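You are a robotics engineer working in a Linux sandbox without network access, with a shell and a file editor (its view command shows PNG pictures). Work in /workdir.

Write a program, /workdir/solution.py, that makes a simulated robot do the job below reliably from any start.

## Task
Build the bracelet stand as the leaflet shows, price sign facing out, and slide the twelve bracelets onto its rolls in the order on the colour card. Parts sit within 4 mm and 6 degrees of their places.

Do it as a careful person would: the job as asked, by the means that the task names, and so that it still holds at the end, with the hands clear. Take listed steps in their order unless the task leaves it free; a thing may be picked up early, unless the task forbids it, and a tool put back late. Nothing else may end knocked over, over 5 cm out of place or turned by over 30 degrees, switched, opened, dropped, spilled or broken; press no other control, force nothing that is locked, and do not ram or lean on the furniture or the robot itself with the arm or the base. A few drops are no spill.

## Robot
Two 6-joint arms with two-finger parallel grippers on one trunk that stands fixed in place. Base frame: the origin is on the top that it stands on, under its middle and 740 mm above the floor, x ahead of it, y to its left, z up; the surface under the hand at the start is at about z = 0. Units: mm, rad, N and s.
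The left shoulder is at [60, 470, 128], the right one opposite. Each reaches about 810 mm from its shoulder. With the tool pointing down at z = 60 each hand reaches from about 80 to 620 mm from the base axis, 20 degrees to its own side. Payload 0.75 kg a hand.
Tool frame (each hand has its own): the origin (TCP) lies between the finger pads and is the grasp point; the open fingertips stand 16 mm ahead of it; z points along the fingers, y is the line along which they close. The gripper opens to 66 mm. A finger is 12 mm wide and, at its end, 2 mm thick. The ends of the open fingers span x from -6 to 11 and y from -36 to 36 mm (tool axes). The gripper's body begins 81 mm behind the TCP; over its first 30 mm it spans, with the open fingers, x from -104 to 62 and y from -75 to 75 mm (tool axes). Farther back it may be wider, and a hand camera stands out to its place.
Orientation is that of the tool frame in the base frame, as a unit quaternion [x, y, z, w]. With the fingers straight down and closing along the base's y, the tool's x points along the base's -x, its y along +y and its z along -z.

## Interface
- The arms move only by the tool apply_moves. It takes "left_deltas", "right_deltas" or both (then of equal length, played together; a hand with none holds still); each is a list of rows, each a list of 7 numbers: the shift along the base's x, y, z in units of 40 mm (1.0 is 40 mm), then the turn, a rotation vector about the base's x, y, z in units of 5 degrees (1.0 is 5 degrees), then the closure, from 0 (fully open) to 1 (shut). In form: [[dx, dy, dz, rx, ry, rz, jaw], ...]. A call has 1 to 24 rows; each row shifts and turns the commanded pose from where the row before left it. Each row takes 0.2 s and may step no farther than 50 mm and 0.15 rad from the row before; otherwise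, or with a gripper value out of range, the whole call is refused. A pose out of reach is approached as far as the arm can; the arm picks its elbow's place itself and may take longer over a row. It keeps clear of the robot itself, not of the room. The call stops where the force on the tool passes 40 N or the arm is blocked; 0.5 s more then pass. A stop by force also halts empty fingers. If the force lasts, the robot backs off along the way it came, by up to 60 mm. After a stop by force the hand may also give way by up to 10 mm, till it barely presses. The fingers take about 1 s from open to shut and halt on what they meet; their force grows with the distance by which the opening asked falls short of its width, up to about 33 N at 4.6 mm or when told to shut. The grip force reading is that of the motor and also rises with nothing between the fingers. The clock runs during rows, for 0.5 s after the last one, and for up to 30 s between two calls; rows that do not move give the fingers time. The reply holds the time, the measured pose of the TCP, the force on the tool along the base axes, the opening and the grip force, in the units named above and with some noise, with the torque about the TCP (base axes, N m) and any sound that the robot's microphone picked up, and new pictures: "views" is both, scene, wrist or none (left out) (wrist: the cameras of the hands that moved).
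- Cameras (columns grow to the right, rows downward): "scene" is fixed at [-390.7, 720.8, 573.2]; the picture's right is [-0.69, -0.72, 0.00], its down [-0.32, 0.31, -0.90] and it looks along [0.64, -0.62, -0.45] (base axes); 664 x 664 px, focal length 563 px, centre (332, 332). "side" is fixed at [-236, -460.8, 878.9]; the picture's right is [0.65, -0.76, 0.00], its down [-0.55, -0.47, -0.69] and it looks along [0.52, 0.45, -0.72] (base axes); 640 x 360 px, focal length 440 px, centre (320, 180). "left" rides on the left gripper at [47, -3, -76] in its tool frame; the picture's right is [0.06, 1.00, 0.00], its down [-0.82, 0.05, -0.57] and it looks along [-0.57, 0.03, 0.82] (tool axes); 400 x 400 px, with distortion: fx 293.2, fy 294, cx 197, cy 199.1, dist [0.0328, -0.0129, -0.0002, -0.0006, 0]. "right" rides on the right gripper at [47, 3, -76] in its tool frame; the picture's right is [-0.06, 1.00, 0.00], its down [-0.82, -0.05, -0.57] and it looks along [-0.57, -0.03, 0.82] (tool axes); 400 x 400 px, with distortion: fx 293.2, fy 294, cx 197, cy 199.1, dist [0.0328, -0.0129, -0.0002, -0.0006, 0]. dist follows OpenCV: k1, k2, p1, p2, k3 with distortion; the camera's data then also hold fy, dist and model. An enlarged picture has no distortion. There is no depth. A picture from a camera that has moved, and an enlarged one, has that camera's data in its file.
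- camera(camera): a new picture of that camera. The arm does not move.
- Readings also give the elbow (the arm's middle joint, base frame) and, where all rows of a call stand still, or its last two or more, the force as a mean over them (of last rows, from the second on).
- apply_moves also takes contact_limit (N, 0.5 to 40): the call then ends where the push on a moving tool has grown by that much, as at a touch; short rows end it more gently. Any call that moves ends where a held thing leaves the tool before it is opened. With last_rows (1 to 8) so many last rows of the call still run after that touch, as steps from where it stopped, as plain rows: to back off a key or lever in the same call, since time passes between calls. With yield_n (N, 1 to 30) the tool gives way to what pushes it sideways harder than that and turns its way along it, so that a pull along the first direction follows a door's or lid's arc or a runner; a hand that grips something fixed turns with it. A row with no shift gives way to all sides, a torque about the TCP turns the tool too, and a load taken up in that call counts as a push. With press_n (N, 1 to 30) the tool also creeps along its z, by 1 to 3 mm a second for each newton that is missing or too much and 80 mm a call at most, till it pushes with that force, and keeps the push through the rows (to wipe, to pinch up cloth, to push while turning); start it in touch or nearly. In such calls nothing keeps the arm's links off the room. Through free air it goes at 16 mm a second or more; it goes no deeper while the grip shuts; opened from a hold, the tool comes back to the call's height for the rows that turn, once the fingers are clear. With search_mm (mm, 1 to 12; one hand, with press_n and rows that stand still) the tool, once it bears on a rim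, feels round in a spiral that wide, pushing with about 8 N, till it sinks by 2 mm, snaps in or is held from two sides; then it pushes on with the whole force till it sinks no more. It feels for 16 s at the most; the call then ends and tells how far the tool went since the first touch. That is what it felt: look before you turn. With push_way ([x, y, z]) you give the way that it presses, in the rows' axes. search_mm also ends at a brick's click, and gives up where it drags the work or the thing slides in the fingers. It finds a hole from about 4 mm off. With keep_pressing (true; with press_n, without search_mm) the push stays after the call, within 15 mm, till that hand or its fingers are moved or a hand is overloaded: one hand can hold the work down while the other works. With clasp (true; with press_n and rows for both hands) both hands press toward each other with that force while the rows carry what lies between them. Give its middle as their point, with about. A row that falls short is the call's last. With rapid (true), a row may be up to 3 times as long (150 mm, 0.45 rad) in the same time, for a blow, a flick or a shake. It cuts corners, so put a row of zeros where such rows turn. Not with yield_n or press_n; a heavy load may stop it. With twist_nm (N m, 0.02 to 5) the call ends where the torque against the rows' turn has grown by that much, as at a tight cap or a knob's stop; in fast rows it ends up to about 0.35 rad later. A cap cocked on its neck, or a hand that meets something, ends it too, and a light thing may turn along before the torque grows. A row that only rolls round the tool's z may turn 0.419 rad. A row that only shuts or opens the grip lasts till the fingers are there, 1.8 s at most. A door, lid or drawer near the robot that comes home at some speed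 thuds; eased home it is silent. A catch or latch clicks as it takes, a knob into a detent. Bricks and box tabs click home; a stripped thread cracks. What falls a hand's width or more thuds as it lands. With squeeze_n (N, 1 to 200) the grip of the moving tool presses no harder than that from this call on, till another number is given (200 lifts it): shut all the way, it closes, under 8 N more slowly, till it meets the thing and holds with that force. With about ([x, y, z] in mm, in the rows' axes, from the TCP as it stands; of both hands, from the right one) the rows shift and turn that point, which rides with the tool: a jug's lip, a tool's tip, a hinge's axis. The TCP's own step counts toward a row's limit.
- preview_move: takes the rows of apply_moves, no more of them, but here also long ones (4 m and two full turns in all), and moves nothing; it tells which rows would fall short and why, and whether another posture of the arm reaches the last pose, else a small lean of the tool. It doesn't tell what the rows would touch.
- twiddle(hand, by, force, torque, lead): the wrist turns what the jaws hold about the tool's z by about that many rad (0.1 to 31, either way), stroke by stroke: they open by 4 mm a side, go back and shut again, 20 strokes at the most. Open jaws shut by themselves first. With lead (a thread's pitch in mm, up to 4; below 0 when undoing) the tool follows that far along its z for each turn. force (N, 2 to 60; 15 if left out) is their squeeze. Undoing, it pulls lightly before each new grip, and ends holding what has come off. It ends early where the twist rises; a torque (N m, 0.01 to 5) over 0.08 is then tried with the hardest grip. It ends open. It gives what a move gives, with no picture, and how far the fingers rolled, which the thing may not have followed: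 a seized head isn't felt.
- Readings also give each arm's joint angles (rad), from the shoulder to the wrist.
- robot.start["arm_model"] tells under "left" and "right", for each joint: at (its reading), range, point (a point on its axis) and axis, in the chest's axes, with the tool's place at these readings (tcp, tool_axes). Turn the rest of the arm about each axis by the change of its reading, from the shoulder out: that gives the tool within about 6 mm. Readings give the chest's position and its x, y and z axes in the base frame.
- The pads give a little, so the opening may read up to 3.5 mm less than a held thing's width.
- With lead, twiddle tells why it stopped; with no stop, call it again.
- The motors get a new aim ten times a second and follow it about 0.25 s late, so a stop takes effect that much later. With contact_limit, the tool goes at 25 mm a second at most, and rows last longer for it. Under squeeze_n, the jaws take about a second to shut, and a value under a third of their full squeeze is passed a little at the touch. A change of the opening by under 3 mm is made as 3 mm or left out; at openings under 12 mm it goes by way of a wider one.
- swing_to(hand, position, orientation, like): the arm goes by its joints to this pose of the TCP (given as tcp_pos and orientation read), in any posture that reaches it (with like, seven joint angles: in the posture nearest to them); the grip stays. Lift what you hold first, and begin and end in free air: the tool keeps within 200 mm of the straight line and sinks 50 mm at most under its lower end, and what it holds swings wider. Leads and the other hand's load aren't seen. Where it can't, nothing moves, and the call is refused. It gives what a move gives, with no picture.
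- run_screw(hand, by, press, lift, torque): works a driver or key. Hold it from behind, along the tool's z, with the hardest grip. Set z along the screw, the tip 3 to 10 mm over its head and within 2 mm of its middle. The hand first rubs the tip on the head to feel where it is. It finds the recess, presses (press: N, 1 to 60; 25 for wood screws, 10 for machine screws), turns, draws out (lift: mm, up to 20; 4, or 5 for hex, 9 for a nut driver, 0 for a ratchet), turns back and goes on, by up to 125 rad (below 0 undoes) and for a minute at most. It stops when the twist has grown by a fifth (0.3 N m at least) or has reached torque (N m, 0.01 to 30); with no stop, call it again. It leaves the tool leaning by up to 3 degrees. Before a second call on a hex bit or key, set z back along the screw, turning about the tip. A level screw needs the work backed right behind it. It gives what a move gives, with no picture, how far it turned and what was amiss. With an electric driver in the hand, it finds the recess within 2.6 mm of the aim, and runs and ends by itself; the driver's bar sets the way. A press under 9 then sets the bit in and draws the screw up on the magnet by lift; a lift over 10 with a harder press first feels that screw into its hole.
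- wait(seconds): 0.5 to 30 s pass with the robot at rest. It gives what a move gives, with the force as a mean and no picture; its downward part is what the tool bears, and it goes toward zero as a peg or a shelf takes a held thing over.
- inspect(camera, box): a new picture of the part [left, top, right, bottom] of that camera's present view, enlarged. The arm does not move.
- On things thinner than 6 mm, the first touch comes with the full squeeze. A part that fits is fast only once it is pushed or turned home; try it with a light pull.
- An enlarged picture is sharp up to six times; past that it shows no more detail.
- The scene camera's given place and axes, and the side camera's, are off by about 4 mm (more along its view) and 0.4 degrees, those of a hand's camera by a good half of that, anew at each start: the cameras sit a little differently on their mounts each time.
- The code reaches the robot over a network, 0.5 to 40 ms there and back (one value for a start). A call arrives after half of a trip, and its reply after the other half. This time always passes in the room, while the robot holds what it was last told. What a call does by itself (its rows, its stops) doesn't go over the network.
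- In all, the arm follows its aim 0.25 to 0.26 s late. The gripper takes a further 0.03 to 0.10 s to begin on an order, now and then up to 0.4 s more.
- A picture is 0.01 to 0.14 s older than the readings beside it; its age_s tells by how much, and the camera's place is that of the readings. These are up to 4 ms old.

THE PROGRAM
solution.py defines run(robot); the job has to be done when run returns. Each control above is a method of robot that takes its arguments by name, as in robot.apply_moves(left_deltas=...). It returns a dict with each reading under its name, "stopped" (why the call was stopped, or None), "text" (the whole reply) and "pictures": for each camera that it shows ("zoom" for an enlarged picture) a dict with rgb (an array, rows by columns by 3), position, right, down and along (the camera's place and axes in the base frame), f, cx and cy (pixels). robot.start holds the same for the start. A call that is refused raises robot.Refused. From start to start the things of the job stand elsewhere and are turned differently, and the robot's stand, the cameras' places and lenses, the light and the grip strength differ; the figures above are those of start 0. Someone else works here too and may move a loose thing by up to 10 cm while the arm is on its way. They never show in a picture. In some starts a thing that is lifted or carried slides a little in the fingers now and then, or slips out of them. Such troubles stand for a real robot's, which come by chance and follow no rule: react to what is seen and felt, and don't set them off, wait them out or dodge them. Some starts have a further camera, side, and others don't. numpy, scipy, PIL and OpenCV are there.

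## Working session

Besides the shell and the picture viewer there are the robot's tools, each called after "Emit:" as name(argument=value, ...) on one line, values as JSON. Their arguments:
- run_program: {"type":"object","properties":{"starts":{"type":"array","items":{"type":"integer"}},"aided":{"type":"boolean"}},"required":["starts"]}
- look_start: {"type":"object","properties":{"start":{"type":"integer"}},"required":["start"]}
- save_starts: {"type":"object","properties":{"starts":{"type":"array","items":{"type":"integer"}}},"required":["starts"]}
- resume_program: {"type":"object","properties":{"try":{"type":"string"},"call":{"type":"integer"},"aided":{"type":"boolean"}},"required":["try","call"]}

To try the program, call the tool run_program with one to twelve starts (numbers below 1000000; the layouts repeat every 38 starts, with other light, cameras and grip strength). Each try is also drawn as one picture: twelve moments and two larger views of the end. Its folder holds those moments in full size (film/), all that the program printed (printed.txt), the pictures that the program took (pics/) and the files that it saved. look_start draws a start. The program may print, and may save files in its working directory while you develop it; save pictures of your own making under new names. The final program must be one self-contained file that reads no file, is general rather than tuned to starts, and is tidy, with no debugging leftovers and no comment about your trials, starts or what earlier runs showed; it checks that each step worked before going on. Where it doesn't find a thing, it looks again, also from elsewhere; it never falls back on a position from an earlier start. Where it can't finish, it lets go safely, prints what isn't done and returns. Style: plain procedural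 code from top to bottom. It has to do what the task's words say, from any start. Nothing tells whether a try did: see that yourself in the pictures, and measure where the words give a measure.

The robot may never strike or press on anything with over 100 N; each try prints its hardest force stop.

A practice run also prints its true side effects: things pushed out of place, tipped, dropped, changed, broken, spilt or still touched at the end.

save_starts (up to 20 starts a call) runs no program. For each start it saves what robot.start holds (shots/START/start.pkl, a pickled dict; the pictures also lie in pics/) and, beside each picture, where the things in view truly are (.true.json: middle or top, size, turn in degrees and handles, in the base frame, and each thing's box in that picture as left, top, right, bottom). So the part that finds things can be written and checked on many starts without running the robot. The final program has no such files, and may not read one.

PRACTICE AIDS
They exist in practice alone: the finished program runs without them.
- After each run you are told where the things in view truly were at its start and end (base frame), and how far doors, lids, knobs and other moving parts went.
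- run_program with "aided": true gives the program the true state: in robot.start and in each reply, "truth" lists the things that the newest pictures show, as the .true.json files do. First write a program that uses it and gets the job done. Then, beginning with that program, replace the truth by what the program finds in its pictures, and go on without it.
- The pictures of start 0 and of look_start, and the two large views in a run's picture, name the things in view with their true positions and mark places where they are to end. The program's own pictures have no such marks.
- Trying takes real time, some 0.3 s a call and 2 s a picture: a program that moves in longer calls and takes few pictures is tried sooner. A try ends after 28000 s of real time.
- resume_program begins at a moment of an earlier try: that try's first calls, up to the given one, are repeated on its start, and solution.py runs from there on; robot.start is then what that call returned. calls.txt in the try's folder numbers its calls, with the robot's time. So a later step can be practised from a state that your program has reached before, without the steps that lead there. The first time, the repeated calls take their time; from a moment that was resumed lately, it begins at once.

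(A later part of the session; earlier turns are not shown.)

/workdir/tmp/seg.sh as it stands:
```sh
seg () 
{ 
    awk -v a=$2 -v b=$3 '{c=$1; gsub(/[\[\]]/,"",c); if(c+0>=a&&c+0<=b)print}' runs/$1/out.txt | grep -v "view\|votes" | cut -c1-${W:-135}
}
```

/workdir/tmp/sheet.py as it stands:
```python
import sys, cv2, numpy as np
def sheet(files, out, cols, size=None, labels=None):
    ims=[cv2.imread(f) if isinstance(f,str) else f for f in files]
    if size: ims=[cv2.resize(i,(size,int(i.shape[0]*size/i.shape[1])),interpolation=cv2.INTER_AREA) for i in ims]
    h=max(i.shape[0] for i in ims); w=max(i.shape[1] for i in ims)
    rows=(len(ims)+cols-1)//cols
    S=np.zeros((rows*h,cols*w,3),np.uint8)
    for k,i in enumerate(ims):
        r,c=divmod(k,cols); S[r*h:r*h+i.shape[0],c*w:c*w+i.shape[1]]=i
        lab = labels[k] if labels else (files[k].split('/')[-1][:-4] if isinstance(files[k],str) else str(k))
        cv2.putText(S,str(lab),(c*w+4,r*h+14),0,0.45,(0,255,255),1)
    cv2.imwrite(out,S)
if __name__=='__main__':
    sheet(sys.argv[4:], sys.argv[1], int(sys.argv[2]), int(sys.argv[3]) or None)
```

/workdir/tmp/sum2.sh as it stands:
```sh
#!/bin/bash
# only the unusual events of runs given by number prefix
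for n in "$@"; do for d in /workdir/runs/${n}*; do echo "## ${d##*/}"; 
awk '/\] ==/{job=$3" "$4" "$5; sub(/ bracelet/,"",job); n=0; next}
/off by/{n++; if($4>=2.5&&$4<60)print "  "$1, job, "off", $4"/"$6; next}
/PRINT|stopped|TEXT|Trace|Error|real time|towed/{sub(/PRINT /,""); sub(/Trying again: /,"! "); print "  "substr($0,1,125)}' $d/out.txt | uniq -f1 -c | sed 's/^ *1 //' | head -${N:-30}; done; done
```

Emit:
run_program(starts=[114,116,118,119,131,132,137,140])

```text
start 114: the program ran to its end; ended at 1873 s after 861 calls; force stops 0; side effects: none; picture: runs/038_start114/film.png
truly, at the start (base frame, mm): weighted stand base middle [547.0, 102.0, 15.0], turned 96.0 degrees; short oak post middle [443.0, 362.0, 57.0], turned -71.0 degrees; velvet roll middle [395.0, -150.0, 21.0], turned -90.0 degrees; studded bracelet middle [540.0, 421.0, 10.0], turned -75.0 degrees; studded bracelet middle [104.0, 121.0, 10.0], turned -16.0 degrees; studded bracelet middle [362.0, 84.0, 10.0], turned -116.0 degrees; studded bracelet middle [153.0, 4.0, 10.0], turned 39.0 degrees; studded bracelet middle [396.0, -26.0, 10.0], turned 106.0 degrees; studded bracelet middle [142.0, -96.0, 10.0], turned -134.0 degrees; tall oak post middle [421.0, 422.0, 95.0], turned -71.0 degrees; velvet roll middle [477.0, -220.0, 21.0], turned -102.0 degrees; studded bracelet middle [284.0, 483.0, 10.0], turned 23.0 degrees; studded bracelet middle [341.0, 188.0, 10.0], turned 167.0 degrees; studded bracelet middle [255.0, 398.0, 10.0], turned -154.0 degrees; studded bracelet middle [382.0, -313.0, 10.0], turned -17.0 degrees; studded bracelet middle [254.0, -341.0, 10.0], turned 165.0 degrees
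truly, at the end (base frame, mm): weighted stand base middle [340.0, 100.0, 15.0], turned 125.0 degrees; short oak post middle [369.0, 120.0, 61.0], turned -56.0 degrees; velvet roll middle [286.0, 63.0, 191.0], turned -55.0 degrees; studded bracelet middle [258.0, 104.0, 184.0], turned 126.0 degrees; studded bracelet middle [245.0, 122.0, 184.0], turned 125.0 degrees; studded bracelet middle [270.0, 87.0, 184.0], turned -55.0 degrees; studded bracelet middle [328.0, 5.0, 184.0], turned -55.0 degrees; studded bracelet middle [303.0, 40.0, 184.0], turned -54.0 degrees; studded bracelet middle [316.0, 22.0, 184.0], turned -56.0 degrees; tall oak post middle [286.0, 63.0, 99.0], turned -145.0 degrees; velvet roll middle [368.0, 120.0, 116.0], turned -55.0 degrees; studded bracelet middle [352.0, 143.0, 109.0], turned 125.0 degrees; studded bracelet middle [328.0, 178.0, 109.0], turned 125.0 degrees; studded bracelet middle [340.0, 161.0, 109.0], turned 125.0 degrees; studded bracelet middle [383.0, 98.0, 109.0], turned -55.0 degrees; studded bracelet middle [409.0, 61.0, 109.0], turned -55.0 degrees

start 116: the program ran to its end; ended at 2102 s after 958 calls; force stops 0; side effects: stand sign is still touched; picture: runs/038_start116/film.png
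truly, at the start (base frame, mm): weighted stand base middle [419.0, -16.0, 15.0], turned 177.0 degrees; short oak post middle [399.0, 148.0, 57.0], turned -73.0 degrees; velvet roll middle [375.0, -318.0, 21.0], turned -89.0 degrees; studded bracelet middle [381.0, 294.0, 10.0], turned 28.0 degrees; studded bracelet middle [318.0, 445.0, 10.0], turned 122.0 degrees; studded bracelet middle [236.0, 62.0, 10.0], turned -139.0 degrees; studded bracelet middle [256.0, -430.0, 10.0], turned -99.0 degrees; studded bracelet middle [145.0, -237.0, 10.0], turned 176.0 degrees; studded bracelet middle [354.0, -194.0, 10.0], turned 27.0 degrees; tall oak post middle [380.0, 209.0, 95.0], turned -73.0 degrees; velvet roll middle [459.0, -307.0, 21.0], turned 105.0 degrees; studded bracelet middle [499.0, 281.0, 10.0], turned 144.0 degrees; studded bracelet middle [536.0, 367.0, 10.0], turned -37.0 degrees; studded bracelet middle [87.0, 271.0, 10.0], turned -85.0 degrees; studded bracelet middle [142.0, -319.0, 10.0], turned 81.0 degrees; studded bracelet middle [223.0, -49.0, 10.0], turned 100.0 degrees
truly, at the end (base frame, mm): weighted stand base middle [338.0, -14.0, 15.0], turned 138.0 degrees; short oak post middle [361.0, 12.0, 61.0], turned 138.0 degrees; velvet roll middle [361.0, 12.0, 116.0], turned -43.0 degrees; studded bracelet middle [257.0, -30.0, 184.0], turned 139.0 degrees; studded bracelet middle [242.0, -16.0, 184.0], turned 140.0 degrees; studded bracelet middle [274.0, -45.0, 184.0], turned 139.0 degrees; studded bracelet middle [350.0, -111.0, 184.0], turned -42.0 degrees; studded bracelet middle [318.0, -82.0, 184.0], turned -41.0 degrees; studded bracelet middle [333.0, -96.0, 184.0], turned -41.0 degrees; tall oak post middle [295.0, -63.0,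 99.0], turned -42.0 degrees; velvet roll middle [295.0, -63.0, 191.0], turned 139.0 degrees; studded bracelet middle [341.0, 31.0, 109.0], turned 138.0 degrees; studded bracelet middle [308.0, 61.0, 109.0], turned 138.0 degrees; studded bracelet middle [325.0, 46.0, 109.0], turned 137.0 degrees; studded bracelet middle [380.0, -6.0, 109.0], turned -44.0 degrees; studded bracelet middle [413.0, -36.0, 109.0], turned -43.0 degrees

start 118: the program ran to its end; ended at 1940 s after 846 calls; force stops 0; side effects: none; picture: runs/038_start118/film.png
truly, at the start (base frame, mm): weighted stand base middle [386.0, -53.0, 15.0], turned 89.0 degrees; short oak post middle [542.0, 213.0, 57.0], turned -70.0 degrees; velvet roll middle [398.0, -238.0, 21.0], turned -92.0 degrees; studded bracelet middle [442.0, 291.0, 10.0], turned 84.0 degrees; studded bracelet middle [440.0, 183.0, 10.0], turned 178.0 degrees; studded bracelet middle [171.0, 296.0, 10.0], turned 26.0 degrees; studded bracelet middle [138.0, -248.0, 10.0], turned -134.0 degrees; studded bracelet middle [396.0, -413.0, 10.0], turned 98.0 degrees; studded bracelet middle [304.0, -200.0, 32.0], turned -82.0 degrees; tall oak post middle [521.0, 274.0, 95.0], turned -70.0 degrees; velvet roll middle [473.0, -252.0, 21.0], turned -92.0 degrees; studded bracelet middle [315.0, 96.0, 10.0], turned -73.0 degrees; studded bracelet middle [109.0, 88.0, 10.0], turned 131.0 degrees; studded bracelet middle [310.0, 458.0, 10.0], turned -28.0 degrees; studded bracelet middle [221.0, -411.0, 10.0], turned -133.0 degrees; studded bracelet middle [493.0, 88.0, 10.0], turned -60.0 degrees
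truly, at the end (base frame, mm): weighted stand base middle [298.0, -41.0, 15.0], turned 58.0 degrees; short oak post middle [328.0, -60.0, 61.0], turned -123.0 degrees; velvet roll middle [328.0, -60.0, 116.0], turned -123.0 degrees; studded bracelet middle [289.0, -120.0, 109.0], turned 57.0 degrees; studded bracelet middle [282.0, 54.0, 184.0], turned 59.0 degrees; studded bracelet middle [258.0, 17.0, 184.0], turned 57.0 degrees; studded bracelet middle [205.0, -67.0, 184.0], turned -123.0 degrees; studded bracelet middle [227.0, -31.0, 184.0], turned -122.0 degrees; studded bracelet middle [216.0, -49.0, 184.0], turned -123.0 degrees; tall oak post middle [243.0, -7.0, 99.0], turned -122.0 degrees; velvet roll middle [243.0, -7.0, 191.0], turned -122.0 degrees; studded bracelet middle [343.0, -37.0, 109.0], turned 57.0 degrees; studded bracelet middle [367.0, 0.0, 109.0], turned 57.0 degrees; studded bracelet middle [356.0, -17.0, 109.0], turned 57.0 degrees; studded bracelet middle [313.0, -83.0, 109.0], turned -123.0 degrees; studded bracelet middle [269.0, 35.0, 184.0], turned 57.0 degrees

start 119: the program ran to its end; ended at 1952 s after 857 calls; force stops 0; side effects: none; picture: runs/038_start119/film.png
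truly, at the start (base frame, mm): weighted stand base middle [193.0, 103.0, 15.0], turned 61.0 degrees; short oak post middle [521.0, 314.0, 57.0], turned -109.0 degrees; velvet roll middle [395.0, -150.0, 21.0], turned -90.0 degrees; studded bracelet middle [397.0, 424.0, 10.0], turned 70.0 degrees; studded bracelet middle [510.0, 166.0, 10.0], turned 123.0 degrees; studded bracelet middle [406.0, 312.0, 10.0], turned 64.0 degrees; studded bracelet middle [349.0, -128.0, 28.0], turned 177.0 degrees; studded bracelet middle [532.0, 71.0, 10.0], turned -106.0 degrees; studded bracelet middle [178.0, -211.0, 10.0], turned 15.0 degrees; tall oak post middle [541.0, 375.0, 95.0], turned -109.0 degrees; velvet roll middle [481.0, -168.0, 21.0], turned -72.0 degrees; studded bracelet middle [92.0, 295.0, 10.0], turned 164.0 degrees; studded bracelet middle [335.0, 522.0, 10.0], turned -151.0 degrees; studded bracelet middle [383.0, 115.0, 10.0], turned 179.0 degrees; studded bracelet middle [391.0, 33.0, 10.0], turned 131.0 degrees; studded bracelet middle [177.0, -82.0, 10.0], turned -7.0 degrees
truly, at the end (base frame, mm): weighted stand base middle [177.0, 78.0, 15.0], turned 78.0 degrees; short oak post middle [212.0, 71.0, 61.0], turned 168.0 degrees; velvet roll middle [113.0, 92.0, 191.0], turned -102.0 degrees; studded bracelet middle [123.0, 140.0, 184.0], turned 78.0 degrees; studded bracelet middle [128.0, 164.0, 184.0], turned 79.0 degrees; studded bracelet middle [119.0, 120.0, 184.0], turned 79.0 degrees; studded bracelet middle [99.0, 22.0, 184.0], turned -101.0 degrees; studded bracelet middle [108.0, 65.0, 184.0], turned -101.0 degrees; studded bracelet middle [103.0, 43.0, 184.0], turned -103.0 degrees; tall oak post middle [114.0, 92.0, 99.0], turned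 168.0 degrees; velvet roll middle [212.0, 71.0, 116.0], turned -102.0 degrees; studded bracelet middle [217.0, 99.0, 109.0], turned 78.0 degrees; studded bracelet middle [226.0, 141.0, 109.0], turned 78.0 degrees; studded bracelet middle [221.0, 119.0, 109.0], turned 78.0 degrees; studded bracelet middle [206.0, 43.0, 109.0], turned -102.0 degrees; studded bracelet middle [197.0, 2.0, 109.0], turned -102.0 degrees

start 131: the program ran to its end; ended at 1948 s after 869 calls; force stops 0; side effects: none; picture: runs/038_start131/film.png
truly, at the start (base frame, mm): weighted stand base middle [389.0, -83.0, 15.0], turned 23.0 degrees; short oak post middle [462.0, 101.0, 57.0], turned -90.0 degrees; velvet roll middle [403.0, -335.0, 21.0], turned -94.0 degrees; studded bracelet middle [479.0, 272.0, 10.0], turned -21.0 degrees; studded bracelet middle [98.0, 210.0, 28.0], turned -113.0 degrees; studded bracelet middle [564.0, 42.0, 10.0], turned -165.0 degrees; studded bracelet middle [313.0, -350.0, 32.0], turned -89.0 degrees; studded bracelet middle [349.0, -535.0, 10.0], turned -13.0 degrees; studded bracelet middle [554.0, -66.0, 10.0], turned -118.0 degrees; tall oak post middle [463.0, 165.0, 95.0], turned -90.0 degrees; velvet roll middle [468.0, -343.0, 21.0], turned -89.0 degrees; studded bracelet middle [395.0, 280.0, 10.0], turned -81.0 degrees; studded bracelet middle [356.0, 368.0, 10.0], turned -157.0 degrees; studded bracelet middle [187.0, -66.0, 10.0], turned -116.0 degrees; studded bracelet middle [118.0, -288.0, 10.0], turned -110.0 degrees; studded bracelet middle [212.0, -221.0, 10.0], turned -152.0 degrees
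truly, at the end (base frame, mm): weighted stand base middle [353.0, -76.0, 15.0], turned 38.0 degrees; short oak post middle [375.0, -103.0, 61.0], turned -143.0 degrees; velvet roll middle [375.0, -104.0, 116.0], turned 37.0 degrees; studded bracelet middle [352.0, 6.0, 184.0], turned 39.0 degrees; studded bracelet middle [370.0, 20.0, 184.0], turned 39.0 degrees; studded bracelet middle [336.0, -7.0, 184.0], turned -142.0 degrees; studded bracelet middle [397.0, -87.0, 109.0], turned -143.0 degrees; studded bracelet middle [415.0, -73.0, 109.0], turned -143.0 degrees; studded bracelet middle [274.0, -55.0, 184.0], turned -142.0 degrees; tall oak post middle [314.0, -24.0, 99.0], turned -142.0 degrees; velvet roll middle [314.0, -24.0, 191.0], turned -142.0 degrees; studded bracelet middle [258.0, -68.0, 184.0], turned 38.0 degrees; studded bracelet middle [432.0, -61.0, 109.0], turned 35.0 degrees; studded bracelet middle [292.0, -41.0, 184.0], turned -142.0 degrees; studded bracelet middle [353.0, -120.0, 109.0], turned -144.0 degrees; studded bracelet middle [317.0, -147.0, 109.0], turned -143.0 degrees

start 132: the program ran to its end; ended at 1715 s after 802 calls; force stops 0; side effects: none; picture: runs/038_start132/film.png
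truly, at the start (base frame, mm): weighted stand base middle [594.0, -15.0, 15.0], turned 92.0 degrees; short oak post middle [535.0, 165.0, 57.0], turned -74.0 degrees; velvet roll middle [395.0, -250.0, 21.0], turned -90.0 degrees; studded bracelet middle [397.0, 74.0, 10.0], turned 14.0 degrees; studded bracelet middle [178.0, 183.0, 10.0], turned 88.0 degrees; studded bracelet middle [432.0, 191.0, 10.0], turned -46.0 degrees; studded bracelet middle [356.0, -47.0, 10.0], turned 12.0 degrees; studded bracelet middle [445.0, -405.0, 10.0], turned 122.0 degrees; studded bracelet middle [153.0, -222.0, 10.0], turned -108.0 degrees; tall oak post middle [517.0, 226.0, 95.0], turned -74.0 degrees; velvet roll middle [470.0, -250.0, 21.0], turned -90.0 degrees; studded bracelet middle [235.0, 72.0, 10.0], turned 115.0 degrees; studded bracelet middle [432.0, 356.0, 10.0], turned 50.0 degrees; studded bracelet middle [209.0, 391.0, 10.0], turned -17.0 degrees; studded bracelet middle [348.0, -437.0, 10.0], turned 56.0 degrees; studded bracelet middle [179.0, -316.0, 10.0], turned -137.0 degrees
truly, at the end (base frame, mm): weighted stand base middle [340.0, 32.0, 15.0], turned 130.0 degrees; short oak post middle [367.0, 54.0, 61.0], turned 130.0 degrees; velvet roll middle [366.0, 54.0, 116.0], turned -49.0 degrees; studded bracelet middle [258.0, 28.0, 184.0], turned 130.0 degrees; studded bracelet middle [244.0, 44.0, 184.0], turned 131.0 degrees; studded bracelet middle [273.0, 10.0, 184.0], turned 130.0 degrees; studded bracelet middle [336.0, -65.0, 184.0], turned -51.0 degrees; studded bracelet middle [308.0, -31.0, 184.0], turned -50.0 degrees; studded bracelet middle [322.0, -48.0, 184.0], turned -50.0 degrees; tall oak post middle [290.0, -10.0, 99.0],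 turned -140.0 degrees; velvet roll middle [290.0, -10.0, 191.0], turned -50.0 degrees; studded bracelet middle [349.0, 75.0, 109.0], turned 131.0 degrees; studded bracelet middle [320.0, 108.0, 109.0], turned 131.0 degrees; studded bracelet middle [333.0, 93.0, 109.0], turned 131.0 degrees; studded bracelet middle [385.0, 33.0, 109.0], turned -49.0 degrees; studded bracelet middle [413.0, 0.0, 109.0], turned -50.0 degrees

start 137: the program ran to its end; ended at 1857 s after 820 calls; force stops 0; side effects: stand sign is still touched; picture: runs/038_start137/film.png
truly, at the start (base frame, mm): weighted stand base middle [330.0, -45.0, 15.0], turned 173.0 degrees; short oak post middle [429.0, 190.0, 57.0], turned -94.0 degrees; velvet roll middle [339.0, -271.0, 21.0], turned -99.0 degrees; studded bracelet middle [514.0, 343.0, 10.0], turned 23.0 degrees; studded bracelet middle [479.0, 98.0, 10.0], turned 172.0 degrees; studded bracelet middle [383.0, 115.0, 10.0], turned -30.0 degrees; studded bracelet middle [198.0, -402.0, 28.0], turned -127.0 degrees; studded bracelet middle [240.0, -345.0, 32.0], turned -90.0 degrees; studded bracelet middle [370.0, -472.0, 10.0], turned 87.0 degrees; tall oak post middle [434.0, 254.0, 95.0], turned -94.0 degrees; velvet roll middle [421.0, -304.0, 21.0], turned -97.0 degrees; studded bracelet middle [332.0, 205.0, 10.0], turned 64.0 degrees; studded bracelet middle [309.0, 375.0, 10.0], turned -111.0 degrees; studded bracelet middle [95.0, -42.0, 10.0], turned 0.0 degrees; studded bracelet middle [129.0, -321.0, 10.0], turned -61.0 degrees; studded bracelet middle [149.0, -152.0, 10.0], turned -120.0 degrees
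truly, at the end (base frame, mm): weighted stand base middle [320.0, -27.0, 15.0], turned 160.0 degrees; velvet roll middle [333.0, 6.0, 116.0], turned -20.0 degrees; studded bracelet middle [253.0, -71.0, 184.0], turned 161.0 degrees; studded bracelet middle [230.0, -62.0, 184.0], turned 160.0 degrees; studded bracelet middle [273.0, -78.0, 184.0], turned 159.0 degrees; studded bracelet middle [307.0, 16.0, 109.0], turned -20.0 degrees; studded bracelet middle [285.0, 24.0, 109.0], turned -20.0 degrees; studded bracelet middle [345.0, -105.0, 184.0], turned -19.0 degrees; tall oak post middle [298.0, -88.0, 99.0], turned -20.0 degrees; velvet roll middle [298.0, -88.0, 191.0], turned 160.0 degrees; studded bracelet middle [365.0, -112.0, 184.0], turned -20.0 degrees; studded bracelet middle [266.0, 31.0, 109.0], turned 160.0 degrees; studded bracelet middle [324.0, -97.0, 184.0], turned -20.0 degrees; studded bracelet middle [360.0, -4.0, 109.0], turned -20.0 degrees; studded bracelet middle [401.0, -19.0, 109.0], turned -21.0 degrees; studded bracelet middle [381.0, -11.0, 109.0], turned -20.0 degrees

start 140: the program ran to its end; ended at 2158 s after 941 calls; force stops 0; side effects: none; picture: runs/038_start140/film.png
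truly, at the start (base frame, mm): weighted stand base middle [370.0, 19.0, 15.0], turned 1.0 degrees; short oak post middle [478.0, 189.0, 57.0], turned -93.0 degrees; velvet roll middle [387.0, -326.0, 21.0], turned 107.0 degrees; studded bracelet middle [555.0, 397.0, 10.0], turned -174.0 degrees; studded bracelet middle [117.0, 303.0, 10.0], turned -145.0 degrees; studded bracelet middle [516.0, 55.0, 10.0], turned 86.0 degrees; studded bracelet middle [121.0, -56.0, 10.0], turned -138.0 degrees; studded bracelet middle [110.0, -177.0, 10.0], turned -45.0 degrees; studded bracelet middle [382.0, -125.0, 28.0], turned -83.0 degrees; tall oak post middle [482.0, 253.0, 95.0], turned -93.0 degrees; velvet roll middle [470.0, -250.0, 21.0], turned -90.0 degrees; studded bracelet middle [274.0, 393.0, 10.0], turned 120.0 degrees; studded bracelet middle [186.0, 61.0, 10.0], turned -21.0 degrees; studded bracelet middle [164.0, 168.0, 10.0], turned 123.0 degrees; studded bracelet middle [381.0, -175.0, 10.0], turned 41.0 degrees; studded bracelet middle [204.0, -126.0, 10.0], turned 34.0 degrees
truly, at the end (base frame, mm): weighted stand base middle [370.0, 19.0, 15.0], turned 1.0 degrees; short oak post middle [372.0, -16.0, 61.0], turned -179.0 degrees; velvet roll middle [371.0, -16.0, 116.0], turned -178.0 degrees; studded bracelet middle [419.0, 84.0, 184.0], turned -180.0 degrees; studded bracelet middle [441.0, 84.0, 184.0], turned -180.0 degrees; studded bracelet middle [398.0, 84.0, 184.0], turned -180.0 degrees; studded bracelet middle [297.0, 84.0, 184.0], turned 179.0 degrees; studded bracelet middle [422.0, -15.0, 109.0], turned -179.0 degrees; studded bracelet middle [445.0, -14.0, 109.0], turned -178.0 degrees; tall oak post middle [369.0, 84.0, 99.0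], turned -89.0 degrees; velvet roll middle [369.0, 84.0, 191.0], turned 0.0 degrees; studded bracelet middle [399.0, -15.0, 109.0], turned -179.0 degrees; studded bracelet middle [319.0, 84.0, 184.0], turned -180.0 degrees; studded bracelet middle [341.0, 84.0, 184.0], turned -180.0 degrees; studded bracelet middle [343.0, -17.0, 109.0], turned -178.0 degrees; studded bracelet middle [300.0, -18.0, 109.0], turned -179.0 degrees
```

```bash
cd /workdir; N=40 tmp/sum2.sh 038
```

```text
## 038_start114
  [60] Moving the yellow bracelet to a handier spot.
  [79] Moving the purple bracelet to a handier spot.
  [107] ! the fingers do not get to the base
  [110] Looking for the base
  [118] Moving the orange bracelet to a handier spot.
  [150]    towed [336.74  95.14 123.75] [333.96  96.48 118.31] [10.0, 2.5, 1.9] 58.7
  [153] Looking for the base
  [158] Moving the green bracelet to a handier spot.
  [180] ! the sign is not where it was
  [182] Looking for the sign
  [194] ! the short post is not where it was
  [574] Moving the yellow bracelet to a handier spot.
  [771] Moving the sign to a handier spot.
  [828] ! the sign does not go in
  [859] The stand is built.
  [861] real time 944 cpu 174
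## 038_start116
  [61] Moving the orange bracelet to a handier spot.
  [83] Moving the teal bracelet to a handier spot.
  [119]    towed [355.88 -13.31 145.6 ] [350.17  -6.7  151.75] [10.3, -2.5, -0.5] 58.9
  [122] Looking for the base
  [136]    towed [339.52 -16.6  137.7 ] [339.84 -13.48 140.4 ] [9.8, 5.8, 1.4] 58.7
  [139] Looking for the base
  [144] Moving the orange bracelet to a handier spot.
  [169] Moving the sign to a handier spot.
  [707] purple -50 off 2.9/0.6
  [747] purple -50 off 3.9/2.7
  [885] Moving the sign to a handier spot.
  [936] ! the sign has slid in the hand
  [938] Moving the sign to a handier spot.
  [938] ! the sign is out of reach
  [940] Moving the sign to a handier spot.
  [940] ! the sign is out of reach
  [942] Moving the sign to a handier spot.
  [942] ! the sign is out of reach
  [944] Moving the sign to a handier spot.
  [944] ! the sign is out of reach
  [946] Moving the sign to a handier spot.
  [946] ! the sign is out of reach
  [948] Moving the sign to a handier spot.
  [948] ! the sign is out of reach
  [950] Moving the sign to a handier spot.
  [950] ! the sign is out of reach
  [952] Moving the sign to a handier spot.
  [952] ! the sign is out of reach
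  [954] Stopped: the sign could not be fitted. Not done: sign.
  [958] real time 1020 cpu 164
## 038_start118
  [67] Moving the roll to a handier spot.
  [100]    towed [296.95 -39.35  57.49] [291.4  -41.51  63.35] [11.0, -2.1, 0.8] 58.6
  [103] Looking for the base
  [252] red 28 off 3.3/0.2
  [368] Moving the teal bracelet to a handier spot.
  [725] Moving the sign to a handier spot.
  [725] ! the sign is out of reach
      2   [729] Moving the sign to a handier spot.
  [756] ! the sign is not where it was
  [762] Moving the sign to a handier spot.
  [809] ! the sign does not go in
  [844] The stand is built.
  [846] real time 1009 cpu 188
## 038_start119
  [74]    towed [182.97  75.9   79.95] [179.7   76.79  78.25] [8.2, -1.3, -5.8] 28.7
  [77] Looking for the base
  [242] ! the orange bracelet is not where it was
  [314] green 50 off 3.6/1.3
  [506] ! the green bracelet is not where it was
  [593] ! the purple bracelet is not where it was
  [745] ! the sign is not where it was
  [747] Looking for the sign
      3   [778] ! the sign does not go in
  [811] Moving the sign to a handier spot.
  [855] The stand is built.
  [857] real time 1031 cpu 164
## 038_start131
  [63] ! the fingers do not get to the base
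  [66] Looking for the base
  [86]    towed [373.25 -72.98  43.9 ] [370.82 -70.14  44.25] [2.3, -1.1, 0.0] 11.3
  [89] Looking for the base
  [106]    towed [358.63 -78.01  36.66] [355.   -73.92  39.  ] [1.8, -13.1, 1.3] 58.6
  [109] Looking for the base
  [116] Moving the yellow bracelet to a handier spot.
  [319] Moving the green bracelet to a handier spot.
  [474] tall post  off 2.6/0.9
  [692] Moving the red bracelet to a handier spot.
  [775] Moving the sign to a handier spot.
      2   [779] ! the sign is not where it was
  [788] Looking for the sign
  [799] Moving the sign to a handier spot.
  [867] The stand is built.
  [869] real time 966 cpu 168
## 038_start132
  [60] Moving the red bracelet to a handier spot.
  [82] Moving the orange bracelet to a handier spot.
  [105] Moving the teal bracelet to a handier spot.
  [126] Moving the red bracelet to a handier spot.
  [162] stopped: stopped in row 4 (left hand): the arm was blocked; the commanded pose is now the measured one
  [165] ! the left hand was stopped
  [167] Looking for the base
  [253] ! the yellow bracelet is not where it was
  [800] The stand is built.
  [802] real time 831 cpu 133
## 038_start137
  [71]    towed [323.68 -23.44 159.18] [318.96 -21.35 162.21] [7.4, -1.6, -0.2] 58.7
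  [74] Looking for the base
  [158] Moving the yellow bracelet to a handier spot.
  [220] yellow -28 off 2.5/0.8
  [302] ! the orange bracelet is not where it was
  [658] teal 50 off 2.5/2.4
  [660] Moving the red bracelet to a handier spot.
  [753] Moving the sign to a handier spot.
  [753] ! the sign is out of reach
  [757] Moving the sign to a handier spot.
  [800] ! the sign has slid in the hand
  [802] Moving the sign to a handier spot.
  [802] ! the sign is out of reach
  [804] Moving the sign to a handier spot.
  [804] ! the sign is out of reach
  [806] Moving the sign to a handier spot.
  [806] ! the sign is out of reach
  [808] Moving the sign to a handier spot.
  [808] ! the sign is out of reach
  [810] Moving the sign to a handier spot.
  [810] ! the sign is out of reach
  [812] Moving the sign to a handier spot.
  [812] ! the sign is out of reach
  [814] Moving the sign to a handier spot.
  [814] ! the sign is out of reach
  [816] Stopped: the sign could not be fitted. Not done: sign.
  [820] real time 916 cpu 153
## 038_start140
  [62] Moving the yellow bracelet to a handier spot.
  [87] Moving the sign to a handier spot.
  [220] Moving the red bracelet to a handier spot.
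  [317] Moving the green bracelet to a handier spot.
  [499] Moving the roll to a handier spot.
  [675] Moving the teal bracelet to a handier spot.
  [765] Moving the orange bracelet to a handier spot.
  [837] Moving the sign to a handier spot.
  [901] sign   off 2.6/3.5
  [939] The stand is built.
  [941] real time 1044 cpu 177
```

```bash
cd /workdir; . tmp/seg.sh; seg 038_start116 880 942; echo; seg 038_start137 750 804; ls runs/038_start116 | tail -30 | tr '\n' ' '
```

```text
[880]    refit sign [ 3.15 -3.44 -0.9   0.32  0.34  0.01] share 0.98 paint 0.60 doubt 0.90
[883]    refit sign [ 1.05  7.17 -0.67 -0.41 -0.31 -1.26] share 0.97 paint 0.92 doubt 1.10
[885]    refit sign [-6.27 -5.15 -0.15  0.11  0.14  0.63] share 0.95 paint 0.64 doubt 0.92
[885] PRINT Moving the sign to a handier spot.
[888]    refit sign [ 4.88  1.93 -0.2   0.31  0.32  0.41] share 0.82 paint 0.96 doubt 0.50
[890]    settle [ 1.5 -0.5 -1. ] [-0.3 -0.1  0.2]
[891]    settle [-1.1  1.3  2.5] [ 0.1 -0.1 -0.1]
[892]    settle [1.9 0.5 1. ] [-0.3 -0.4 -0. ]
[893]    settle [-2.9 -0.3 -0.3] [ 0.2  0.4 -0.1]
[894]    settle [ 1.6 -0.3  1.4] [-0.1 -0.2  0.2]
[895]    nearing [-1.8   0.81 -1.62]
[896]    nearing [ 0.84 -0.24 -0.59]
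[896]    at grasp [ 0.84 -0.24 -0.59] dislike 0.0
[897]    gripped 58.9 22.9
[911]    off by 111.4 mm 125.1 deg
[913]    refit sign [-0.74 -2.74 -1.19  0.2   0.32 -0.26] share 0.99 paint 0.88 doubt 0.88
[916]    refit sign [ 3.19  3.98 -0.16 -0.37 -0.09  0.19] share 0.86 paint 0.47 doubt 0.85
[918]    refit sign [ 0.38 -1.92  0.85 -0.18 -1.15  0.21] share 0.99 paint 0.35 doubt 0.33
[920]    settle [-0.7 -2.  -1.9] [ 0.2  0.2 -0.5]
[921]    settle [-0.6  1.6  1.9] [-0.1 -0.   0.4]
[922]    settle [ 0.2  0.5 -0.1] [-0.1  0.  -0.3]
[923]    nearing [ 0.62  0.58 -0.72]
[924]    nearing [ 0.27 -0.24 -1.5 ]
[924]    at grasp [ 0.27 -0.24 -1.5 ] dislike 0.2222222222222222
[925]    gripped 58.9 22.7
[931]    camera [-0.85  0.6   0.5   0.15 -0.54  0.11] share 0.93 doubt 0.30 1
[934]    camera [ 1.19  0.19  3.    0.28  0.37 -0.5 ] share 0.96 doubt 0.41 1
[934]    refit sign [ 0.27 -1.61 -0.58 -2.32  4.89  0.08] share 0.80 paint 0.73 doubt 0.42
[934]    refit sign [ -5.1   -4.19   2.55  15.59 -20.79  -2.96] share 0.55 paint 0.69 doubt 0.48
[936]    slid in hand [   2.07   -3.09    2.79  131.12 -116.09    4.28] [inf]
[936] PRINT Trying again: the sign has slid in the hand
[938] PRINT Moving the sign to a handier spot.
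[938] PRINT Trying again: the sign is out of reach
[940] PRINT Moving the sign to a handier spot.
[940] PRINT Trying again: the sign is out of reach
[942] PRINT Moving the sign to a handier spot.
[942] PRINT Trying again: the sign is out of reach

[751]    off by 0.8 mm 2.6 deg
[751] == sign 
[753]    refit sign [ 1.07  2.95 -0.56  0.77 -0.26  1.3 ] share 0.98 paint 0.31 doubt 0.77
[753] PRINT Moving the sign to a handier spot.
[753] PRINT Trying again: the sign is out of reach
[755]    off by 248.2 mm 137.3 deg
[757]    refit sign [-0.28  0.69 -0.42  0.32 -0.58 -0.85] share 0.93 paint 0.27 doubt 0.75
[757] PRINT Moving the sign to a handier spot.
[762]    refit sign [-1.23 -3.67  5.37 -1.19 -0.14  0.64] share 0.92 paint 0.76 doubt 1.18
[764]    nearing [-0.08 -0.93  1.99]
[765]    nearing [-0.1   0.32 -1.53]
[765]    at grasp [-0.1   0.32 -1.53] dislike 1
[766]    gripped 14.9 33.2
[776]    off by 133.3 mm 93.5 deg
[778]    refit sign [-1.36 -2.3  -0.46  0.07  0.18 -0.88] share 0.98 paint 0.69 doubt 1.12
[781]    refit sign [ 5.28  4.36  0.14  0.11 -0.59  0.66] share 0.93 paint 0.31 doubt 1.11
[784]    refit sign [-0.27 -0.74  0.79 -0.56 -0.9  -0.29] share 0.99 paint 0.38 doubt 0.33
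[786]    settle [-1.  -0.4  0.3] [ 0.1 -0.2 -0.2]
[787]    nearing [ 1.24 -0.9  -1.08]
[788]    nearing [-0.45 -0.38  1.22]
[788]    at grasp [-0.45 -0.38  1.22] dislike 0.2222222222222222
[789]    gripped 58.9 32.6
[795]    camera [-1.59 -0.41  0.57  0.24 -0.23  0.24] share 0.94 doubt 0.35 1
[798]    camera [ 1.46 -0.11  0.54 -0.07  0.04 -0.03] share 0.98 doubt 0.54 1
[798]    refit sign [ 2.78  1.52  0.6  -1.08  2.85  0.79] share 0.86 paint 0.76 doubt 0.49
[798]    refit sign [ 6.49  0.64  5.88 10.71 -5.92 -1.05] share 0.49 paint 0.81 doubt 0.54
[800]    slid in hand [  2.9    1.14   1.1  167.62 -59.96   5.6 ] [inf]
[800] PRINT Trying again: the sign has slid in the hand
[802] PRINT Moving the sign to a handier spot.
[802] PRINT Trying again: the sign is out of reach
[804] PRINT Moving the sign to a handier spot.
[804] PRINT Trying again: the sign is out of reach
v140_locate.jpg v141_take.jpg v142_bracelet.jpg v143_bracelet.jpg v144_bracelet.jpg v145_measure.jpg v146_measure.jpg v147_locate.jpg v148_take.jpg v149_bracelet.jpg v150_bracelet.jpg v151_measure.jpg v152_measure.jpg v153_locate.jpg v154_take.jpg v155_measure.jpg v156_measure.jpg v157_bracelet.jpg v158_bracelet.jpg v159_measure.jpg v160_measure.jpg v161_locate.jpg v162_locate.jpg v163_locate.jpg v164_take.jpg v165_locate.jpg v166_locate.jpg v167_take.jpg v168_measure.jpg v169_measure.jpg 
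```

```bash
cd /workdir; cat src/a_geometry.py | sed -n 60,207p; cat tmp/h.py; cat tmp/t41.py | head -30
```

```text
COLOURS = ('red', 'orange', 'yellow', 'green', 'teal', 'purple')
BORE = 25
ROUNDING = {'box': 0, 'rod': 5, 'ring': 1.5}
CARD_BARS = [(x, 0, z) for z in (-49, 12.5) for x in (-74.5, -52, -29, 29, 52, 74.5)]

# Each part: form, centre, half sizes, paint. Round parts lie along x.
PARTS = {
    'base': [('box', (0, 0, 1.25), (70, 105, 13.75), 'walnut')],
    'short post': [('box', (0, 0, -8.5), (11, 11, 42.5), 'oak'), ('box', (0, 0, 41.5), (7, 7, 7.5), 'oak')],
    'tall post': [('box', (0, 0, -8.5), (11, 11, 80), 'oak'), ('box', (0, 0, 79), (7, 7, 7.5), 'oak')],
    'roll': [('box', (0, 0, 0), (16, 21, 21), 'oak'), ('rod', (0, 0, 0), (92, 18, 18), 'velvet')],
    'bracelet': [('ring', (0, 0, 0), (10, 28, 28), None)],
    'sign': [('box', (0, 0, 0), (30, 8, 22.5), 'walnut')],
    'holder': [('box', (0, 0, 0), (60, 25, 12), 'oak')],
    'rack': [('box', (0, 0, 0), (95, 30, 7), 'pale')],
    'card': [('box', (0, 0, 0), (100, 1, 75), 'pale')] + [('box', bar, (9, 1, 18), 'coloured') for bar in CARD_BARS],
    'leaflet': [('box', (0, 25, 0), (212, 26, 148.5), 'pale')],
    'sheet': [('box', (0, 0, 0), (210, 0.5, 148.5), 'pale')],
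    'foot': [('rod', (0, 0, 0), (55, 113, 113), 'velvet')],
    'trunk': [('rod', (0, 0, 0), (400, 55, 55), 'velvet')],
    'built stand': [('box', (0, -35, 60), (102, 40, 75), None), ('box', (0, 65, 100), (102, 40, 110), None)],
}
IN_HOLDER = {'holder': (0, 0, 0), 'short post': (32, 0, 45), 'tall post': (-32, 0, 82.5)}
PARTS['full holder'] = [(form, np.add(centre, place), half, name)
                        for kind, place in IN_HOLDER.items() for form, centre, half, name in PARTS[kind]]
# The ways in which a thing can rest on the table.
LYING, LEANING = turn(Y, 90 * DEG), turn(X, -30 * DEG)
RESTS = {
    'base': [frame(15 * Z)],
    'full holder': [frame(12 * Z)],
    'short post': [frame(11 * Z) @ LYING, frame(57 * Z)],
    'tall post': [frame(11 * Z) @ LYING, frame(94.5 * Z)],
    'roll': [frame(21 * Z)],
    'bracelet': [frame(10 * Z) @ LYING, frame(28.5 * Z)],
    'sign': [frame(22.5 * Z), frame(8 * Z) @ turn(X, 90 * DEG), frame(30 * Z) @ LYING],
    'rack': [frame(7 * Z)],
    'card': [frame(65 * Z) @ LEANING],
    'leaflet': [frame(132.6 * Z) @ LEANING],
}
PUT_DOWN = {'sign': np.array(RESTS['sign']), 'bracelet': np.array(RESTS['bracelet']),
            'roll': RESTS['roll'][0] @ turn(X, np.arange(4) * 90 * DEG),
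            'short post': RESTS['short post'][0][None], 'tall post': RESTS['tall post'][0][None]}
LOOSE = (*PUT_DOWN, 'holder', 'rack')
# Openings and labels in the faces: centre and half sizes.
POCKETS = {
    'base': [((0, -35, 15), (11.5, 11.5, 0)), ((0, 65, 15), (11.5, 11.5, 0)), ((0, -85, 15), (30.5, 8.5, 0))],
    'holder': [((x, 0, 12), (12.7, 12.7, 0)) for x in (-32, 32)],
    'rack': [((x, 0, 7), (11, 23.5, 0)) for x in range(-75, 76, 30)],
    'roll': [((0, 0, -21), (7.8, 7.8, 0))],
    'sign': [((0, -8, 10.3), (28.7, 0, 11.7))],
}
THINGS = []


def add_thing(kind, pose, colour=None):
    THINGS.append({'kind': kind, 'pose': pose, 'colour': colour, 'hand': None, 'fitted': False, 'lost': False,
                   'on': None, 'failed grasps': []})


def all_but(*left_out):
    return [thing for thing in THINGS if not any(thing is other for other in left_out)]


def radius_of(kind):
    return max(norm(np.abs(centre) + half) for _, centre, half, _ in PARTS[kind])


def corners_of(form, centre, half):
    angles = np.arange(12) * np.pi / 6
    section = np.c_[np.cos(angles), np.sin(angles)] if form != 'box' else np.array([(1, 1), (1, -1), (-1, 1), (-1, -1)])
    return centre + np.array([(x, y, z) for x in (-1, 0, 1) for y, z in section]) * half


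def distance_to(thing, points):
    """Signed distance from points to a thing's surface."""
    local = apply(inv(thing['pose']), points)
    nearest = np.inf
    for form, centre, half, _ in PARTS[thing['kind']]:
        beyond = np.abs(local - centre) - half
        if form != 'box':
            radial = np.hypot(local[..., 1], local[..., 2])
            outward = radial - half[1] if form == 'rod' else np.maximum(radial - half[1], BORE - radial)
            beyond = np.stack([beyond[..., 0], outward], -1)
        nearest = np.minimum(nearest, norm(np.maximum(beyond, 0), axis=-1) + np.minimum(beyond.max(-1), 0))
    return nearest


def in_the_way(thing, eye, points, skin=0.25):
    """Whether a thing cuts the lines of sight from the eye to the points."""
    to_local = inv(thing['pose'])
    start = apply(to_local, [eye])[0]
    rays = apply(to_local, points) - start + 1e-9
    cut = np.zeros(len(rays), bool)
    for form, centre, half, _ in PARTS[thing['kind']]:
        origin, half = start - centre, half - ROUNDING[form] * X - skin
        low, high = (-half - origin) / rays, (half - origin) / rays
        enter = np.maximum(np.minimum(low, high).max(1), 0)
        leave = np.minimum(np.maximum(low, high).min(1), 1)
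        if form != 'box':
            square = (rays[:, 1:] ** 2).sum(1)
            middle = -(rays[:, 1:] @ origin[1:]) / square
            chord = np.sqrt(np.maximum(middle ** 2 - (origin[1:] @ origin[1:] - half[1] ** 2) / square, 0))
            enter, leave = np.maximum(enter, middle - chord), np.minimum(leave, middle + chord)
        solid = enter < leave
        if form == 'ring':
            solid &= np.maximum(*[norm(origin[1:] + t[:, None] * rays[:, 1:], axis=1) for t in (enter, leave)]) > BORE + skin
        cut |= solid
    return cut


def edge_points(thing, eye, spacing):
    """Points along a thing's edges and outlines, with the edges' directions."""
    eye = apply(inv(thing['pose']), [eye])[0]
    points, ways = [], []

    def line(centre, axis, half):
        reach = half - min(spacing / 2, half / 2)
        steps = np.linspace(-reach, reach, int(2 * reach / spacing) + 2)
        points.append(centre + np.outer(steps, axis))
        ways.append(np.tile(axis, (len(steps), 1)))

    def rim(core, side, flank, rounding):
        angles = np.linspace(0, 2 * np.pi, int(2 * np.pi * core[1] / spacing) + 8, endpoint=False)
        radial = np.c_[angles * 0, np.cos(angles), np.sin(angles)]
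        centres, along = side * core[0] * X + core[1] * radial, np.cross(X, radial)
        normals = unit(np.cross(centres - eye, along))
        normals *= np.sign(normals[:, :1] * side)
        shown = (normals * radial).sum(1) * flank > 0
        points.append((centres + rounding * normals)[shown])
        ways.append(along[shown])

    openings = [('box', centre, half, None) for centre, half in POCKETS.get(thing['kind'], [])]
    for form, centre, half, _ in PARTS[thing['kind']] + openings:
        if form == 'box':
            for a, b, c in ((0, 1, 2), (1, 2, 0), (2, 0, 1)):
                for corner in {(s * half[b], t * half[c]) for s in (-1, 1) for t in (-1, 1)} if half[a] > 1 else ():
                    line(centre + corner @ np.eye(3)[[b, c]], np.eye(3)[a], half[a])
            continue
        rounding, spread = ROUNDING[form], np.arccos(min(1, half[1] / (norm(eye[1:]) + 1e-9)))
        for side in (-1, 1):
            angle = np.arctan2(eye[2], eye[1]) + side * spread
            if spread > 0:
                line(half[1] * np.array([0, np.cos(angle), np.sin(angle)]), X, half[0] - rounding)
            rim((half[0] - rounding, half[1] - rounding), side, 1, rounding)
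            if form == 'ring':
                rim((half[0] - rounding, BORE + rounding), side, -1, rounding)
    return apply(thing['pose'], np.vstack(points)), np.vstack(ways) @ thing['pose'][:3, :3].T
import sys,pickle,glob,time,json
sys.path.insert(0,'/workdir/tmp')
from sheet import sheet
LOG=SHOW=lambda *a,**k:None
for _f in sorted(glob.glob('/workdir/src/*.py')): exec(compile(open(_f).read(),_f,'exec'))
np.set_printoptions(precision=2,suppress=True,linewidth=170)
def overlay(pic,things=None,scale=1,col=(0,255,0),crop=None):
    im=cv2.resize(pic['rgb'][...,::-1].clip(0,255).astype(np.uint8),None,fx=scale,fy=scale,interpolation=cv2.INTER_CUBIC)
    eye=pic['pose'][:3,3]
    for t in (THINGS if things is None else things):
        P,W=edge_points(t,eye,max(.5,3*norm(t['pose'][:3,3]-eye)/pic['f'])); s=in_sight(pic,P,THINGS+[t])
        for u in project(pic,P[s])[0]: cv2.circle(im,tuple(np.int32(((u+.5)*scale-.5)*16)),6,col,-1,cv2.LINE_AA,4)
    return im
def truth_things(T):
    out=[]
    for t in T:
        n=t['name']; c=np.array(t['centre'],float); M=frame(c)@turn(Z,t['yaw']*DEG)
        k='base' if 'base' in n else 'short post' if 'short' in n else 'tall post' if 'tall' in n else 'roll' if 'roll' in n else 'bracelet' if 'bracelet' in n else None
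        if k=='bracelet' and c[2]<15: M=M@turn(Y,np.pi/2)
        if k: out.append((k,M))
    return out
RUNS=['007_start13']+['008_start%d'%n for n in (0,2,43,9,49,12,17,56)]
def load(run):
    L=pickle.load(open(f'/workdir/runs/{run}/log.pkl','rb')); return L
def pics_of(L,tags=('survey','calib')):
    out=[]
    for e in L:
        if e['tag'] in tags and e.get('pictures'):
            READINGS.update(e)
            for h in HANDS:
                if h in e['pictures']: out.append(dict(develop(h,e['pictures'][h]),tag=e['tag']))
    return out
PC={'red':(0,0,255),'orange':(0,128,255),'yellow':(0,255,255),'green':(0,200,0),'teal':(255,255,0),'purple':(255,0,200),'walnut':(60,40,150),'oak':(60,140,190),'velvet':(150,0,0),'pale':(255,255,255)}
def paintview(p):
    im=sum(paint(p,k)[...,None]*np.array(c) for k,c in PC.items())
    return (im*p['free'][...,None]+40*~p['free'][...,None]).clip(0,255).astype(np.uint8)
def recs(run):
    R=pickle.load(open(glob.glob(f'/workdir/runs/{run}*/aligns.pkl')[0],'rb'))
    for r in R:
        r['pictures']=[dict(p,rgb=p['rgb'].astype(np.float32),paints={}) for p in r['pictures']]
    return R
def replay(r,jitter=0,spread=None):
    TABLE_TINT.update(r['tint']); THINGS[:]=r['others']+r['things']
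    return align(r['things'],r['pictures'],r['spread'] if spread is None else spread,r['others'])
def dif(r,motion):
    P=r['things'][0]['pose']; return difference(P,motion@P)/np.repeat([1,DEG],3)
def view_rec(r,motion,scale=1):
    THINGS[:]=r['others']+[dict(t,pose=motion@t['pose']) for t in r['things']]
    return [overlay(p,THINGS[len(r['others']):],scale) for p in r['pictures']]
def state(run,name='state.pkl'):
    S=pickle.load(open(glob.glob(f'/workdir/runs/{run}*/{name}')[0],'rb')); THINGS[:]=S['THINGS']; [t.setdefault('failed grasps',[]) for t in THINGS]
    for k,v in S.items():
        if k not in('THINGS','N','JOBS'): globals()[k].update(v)
    return S
from h import *
import os,re
def nth_state(run,n):
    f=sorted(glob.glob(f'/workdir/runs/{run}/s[0-9]*.pkl'),key=lambda f:int(re.findall(r's(\d+).pkl',f)[0]))[n]
    S=state(run,os.path.basename(f)); READINGS.update(S['READINGS'])
    for t in THINGS:
        if t['kind']=='foot': t['pose'][2,3]=55
    return S
PARTS['stand']=[('box',(0,-35,60),(102,40,75),None),('box',(0,65,100),(102,40,110),None)]
def taking(thing,others):
    best=np.inf
    for hand in HANDS:
        for option in sorted(GRASPS[thing['kind']], key=lambda option: option['dislike']):
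            if option['dislike']<best and fits(thing['kind'],option):
                best=min(best,option['dislike']+effort(hand,thing['pose']@SYMMETRY[thing['kind']]@option['pose'],option['width'],LIFT,others).min())
    return best
LAY='022_start0 026_start1 033_start2 026_start3 026_start4 026_start5 026_start6 026_start7 024_start9 033_start10 022_start11 033_start12 022_start13 033_start14 033_start15 033_start16 026_start17 024_start18 033_start19'.split()
if __name__=='__main__':
  for run in LAY:
    nth_state(run,1); g={'kind':'stand','pose':the('base')['pose']}; out=[]
    for t in THINGS:
        if t['kind'] in ('roll','bracelet','sign'):
            a,b=taking(t,all_but(t)),taking(t,all_but(t)+[g])
            if b>3 or b>a+.7: out.append('%s(%d,%d) %.1f/%.1f'%(name_of(t).replace(' bracelet',''),*t['pose'][:2,3],a,b))
    print(run[4:],(place_of(the('base')['pose'])*(1,1,1/DEG)).round(),'; '.join(out))
```

```bash
cd /workdir; cat tmp/views.py; python3 tmp/views.py 6 260 038_116:878:8 038_137:751:10
```

```text
"""views.py cols size run:call:count ..."""
import sys,re,glob,cv2,numpy as np
cols,size=int(sys.argv[1]),int(sys.argv[2]); tiles=[]
for a in sys.argv[3:]:
    run,call,count=a.split(':'); d=glob.glob('/workdir/runs/*%s'%run.replace('_','_start'))[0]
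    vs=[(int(m[1]),int(m[2])) for m in re.finditer(r'\[(\d+)\]\s+view (\d+)',open(d+'/out.txt').read()) if int(m[1])>=int(call)][:int(count)]
    for c,v in vs:
        f=glob.glob(d+'/v%03d_*'%v)[0]; im=cv2.resize(cv2.imread(f),(size,size),interpolation=cv2.INTER_AREA)
        cv2.putText(im,'%s %d %s'%(run,c,f.split('/')[-1][5:-4]),(3,14),0,.5,(0,255,255),1); tiles.append(im)
while len(tiles)%cols: tiles.append(tiles[0]*0)
cv2.imwrite('/workdir/tmp/o.png',np.vstack([np.hstack(tiles[i:i+cols]) for i in range(0,len(tiles),cols)]))
```

View /workdir/tmp/o.png

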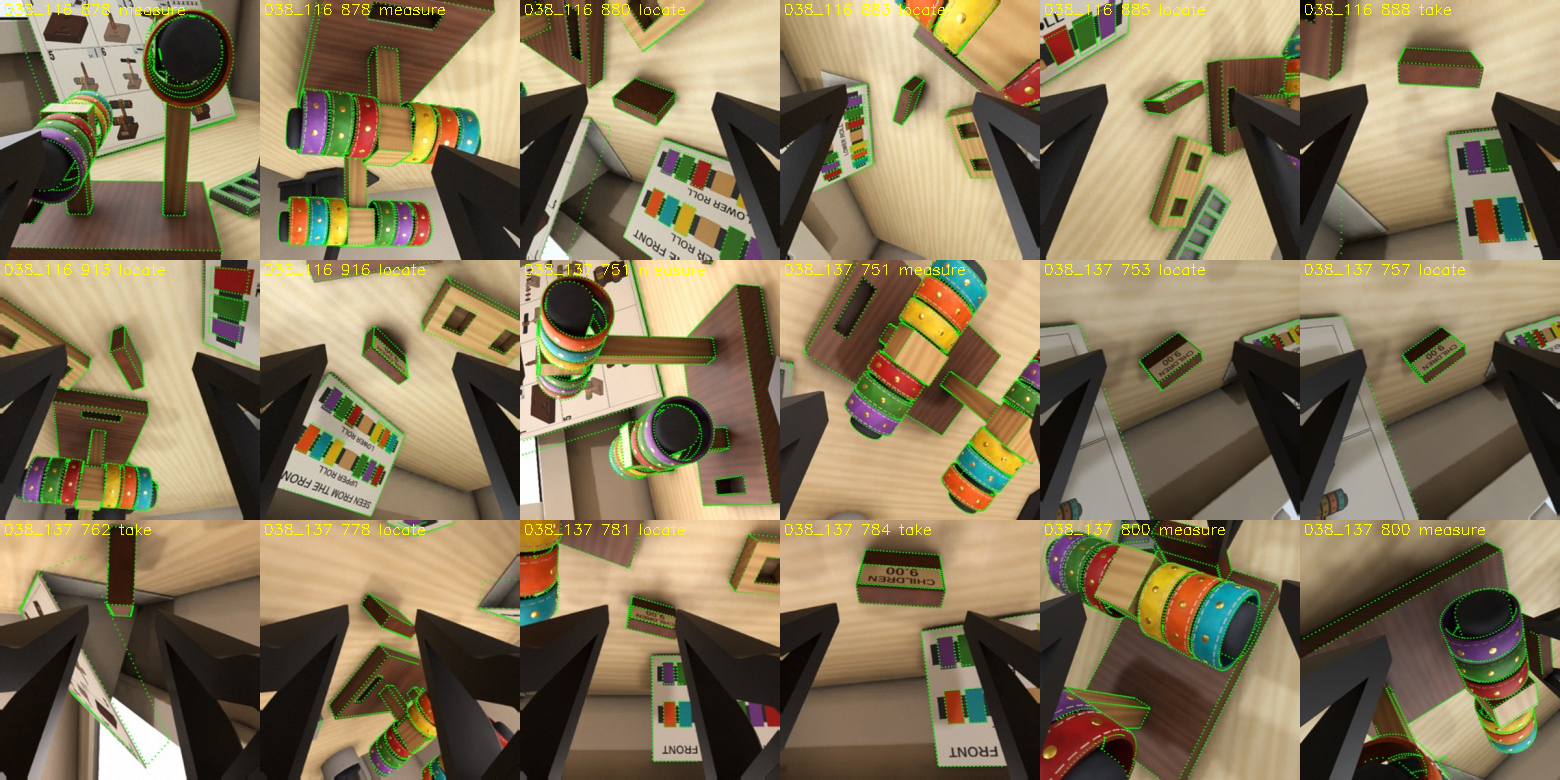

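```bash
cd /workdir; grep -h "votes" runs/038_start116/out.txt | tail -8; echo;  grep -h "votes" runs/038_start137/out.txt | tail -8; python3 tmp/views.py 4 390 038_116:930:2 038_137:795:2
```

```text
[761]    votes [ 0.    0.   -0.25 -0.3 ]
[860]    votes [ 0.   -0.35  0.    0.  ]
[880]    votes [ 0.   -0.35  0.   -0.24]
[883]    votes [0. 0. 0. 0.]
[885]    votes [0. 0. 0. 0.]
[913]    votes [0. 0. 0. 0.]
[916]    votes [ 0.35  0.   -0.35  0.  ]
[936]    votes [ 0.    0.35  0.   -0.35]

[502]    votes [ 0.    0.   -0.35  0.  ]
[520]    votes [ 0.   0.   0.  -0.7]
[734]    votes [ 0.    0.    0.   -0.35]
[753]    votes [ 0.   -0.35  0.    0.35]
[757]    votes [ 0.35  0.   -0.35  0.  ]
[778]    votes [0. 0. 0. 0.]
[781]    votes [ 0.35  0.   -0.35  0.  ]
[800]    votes [ 0.    0.35  0.   -0.35]
```

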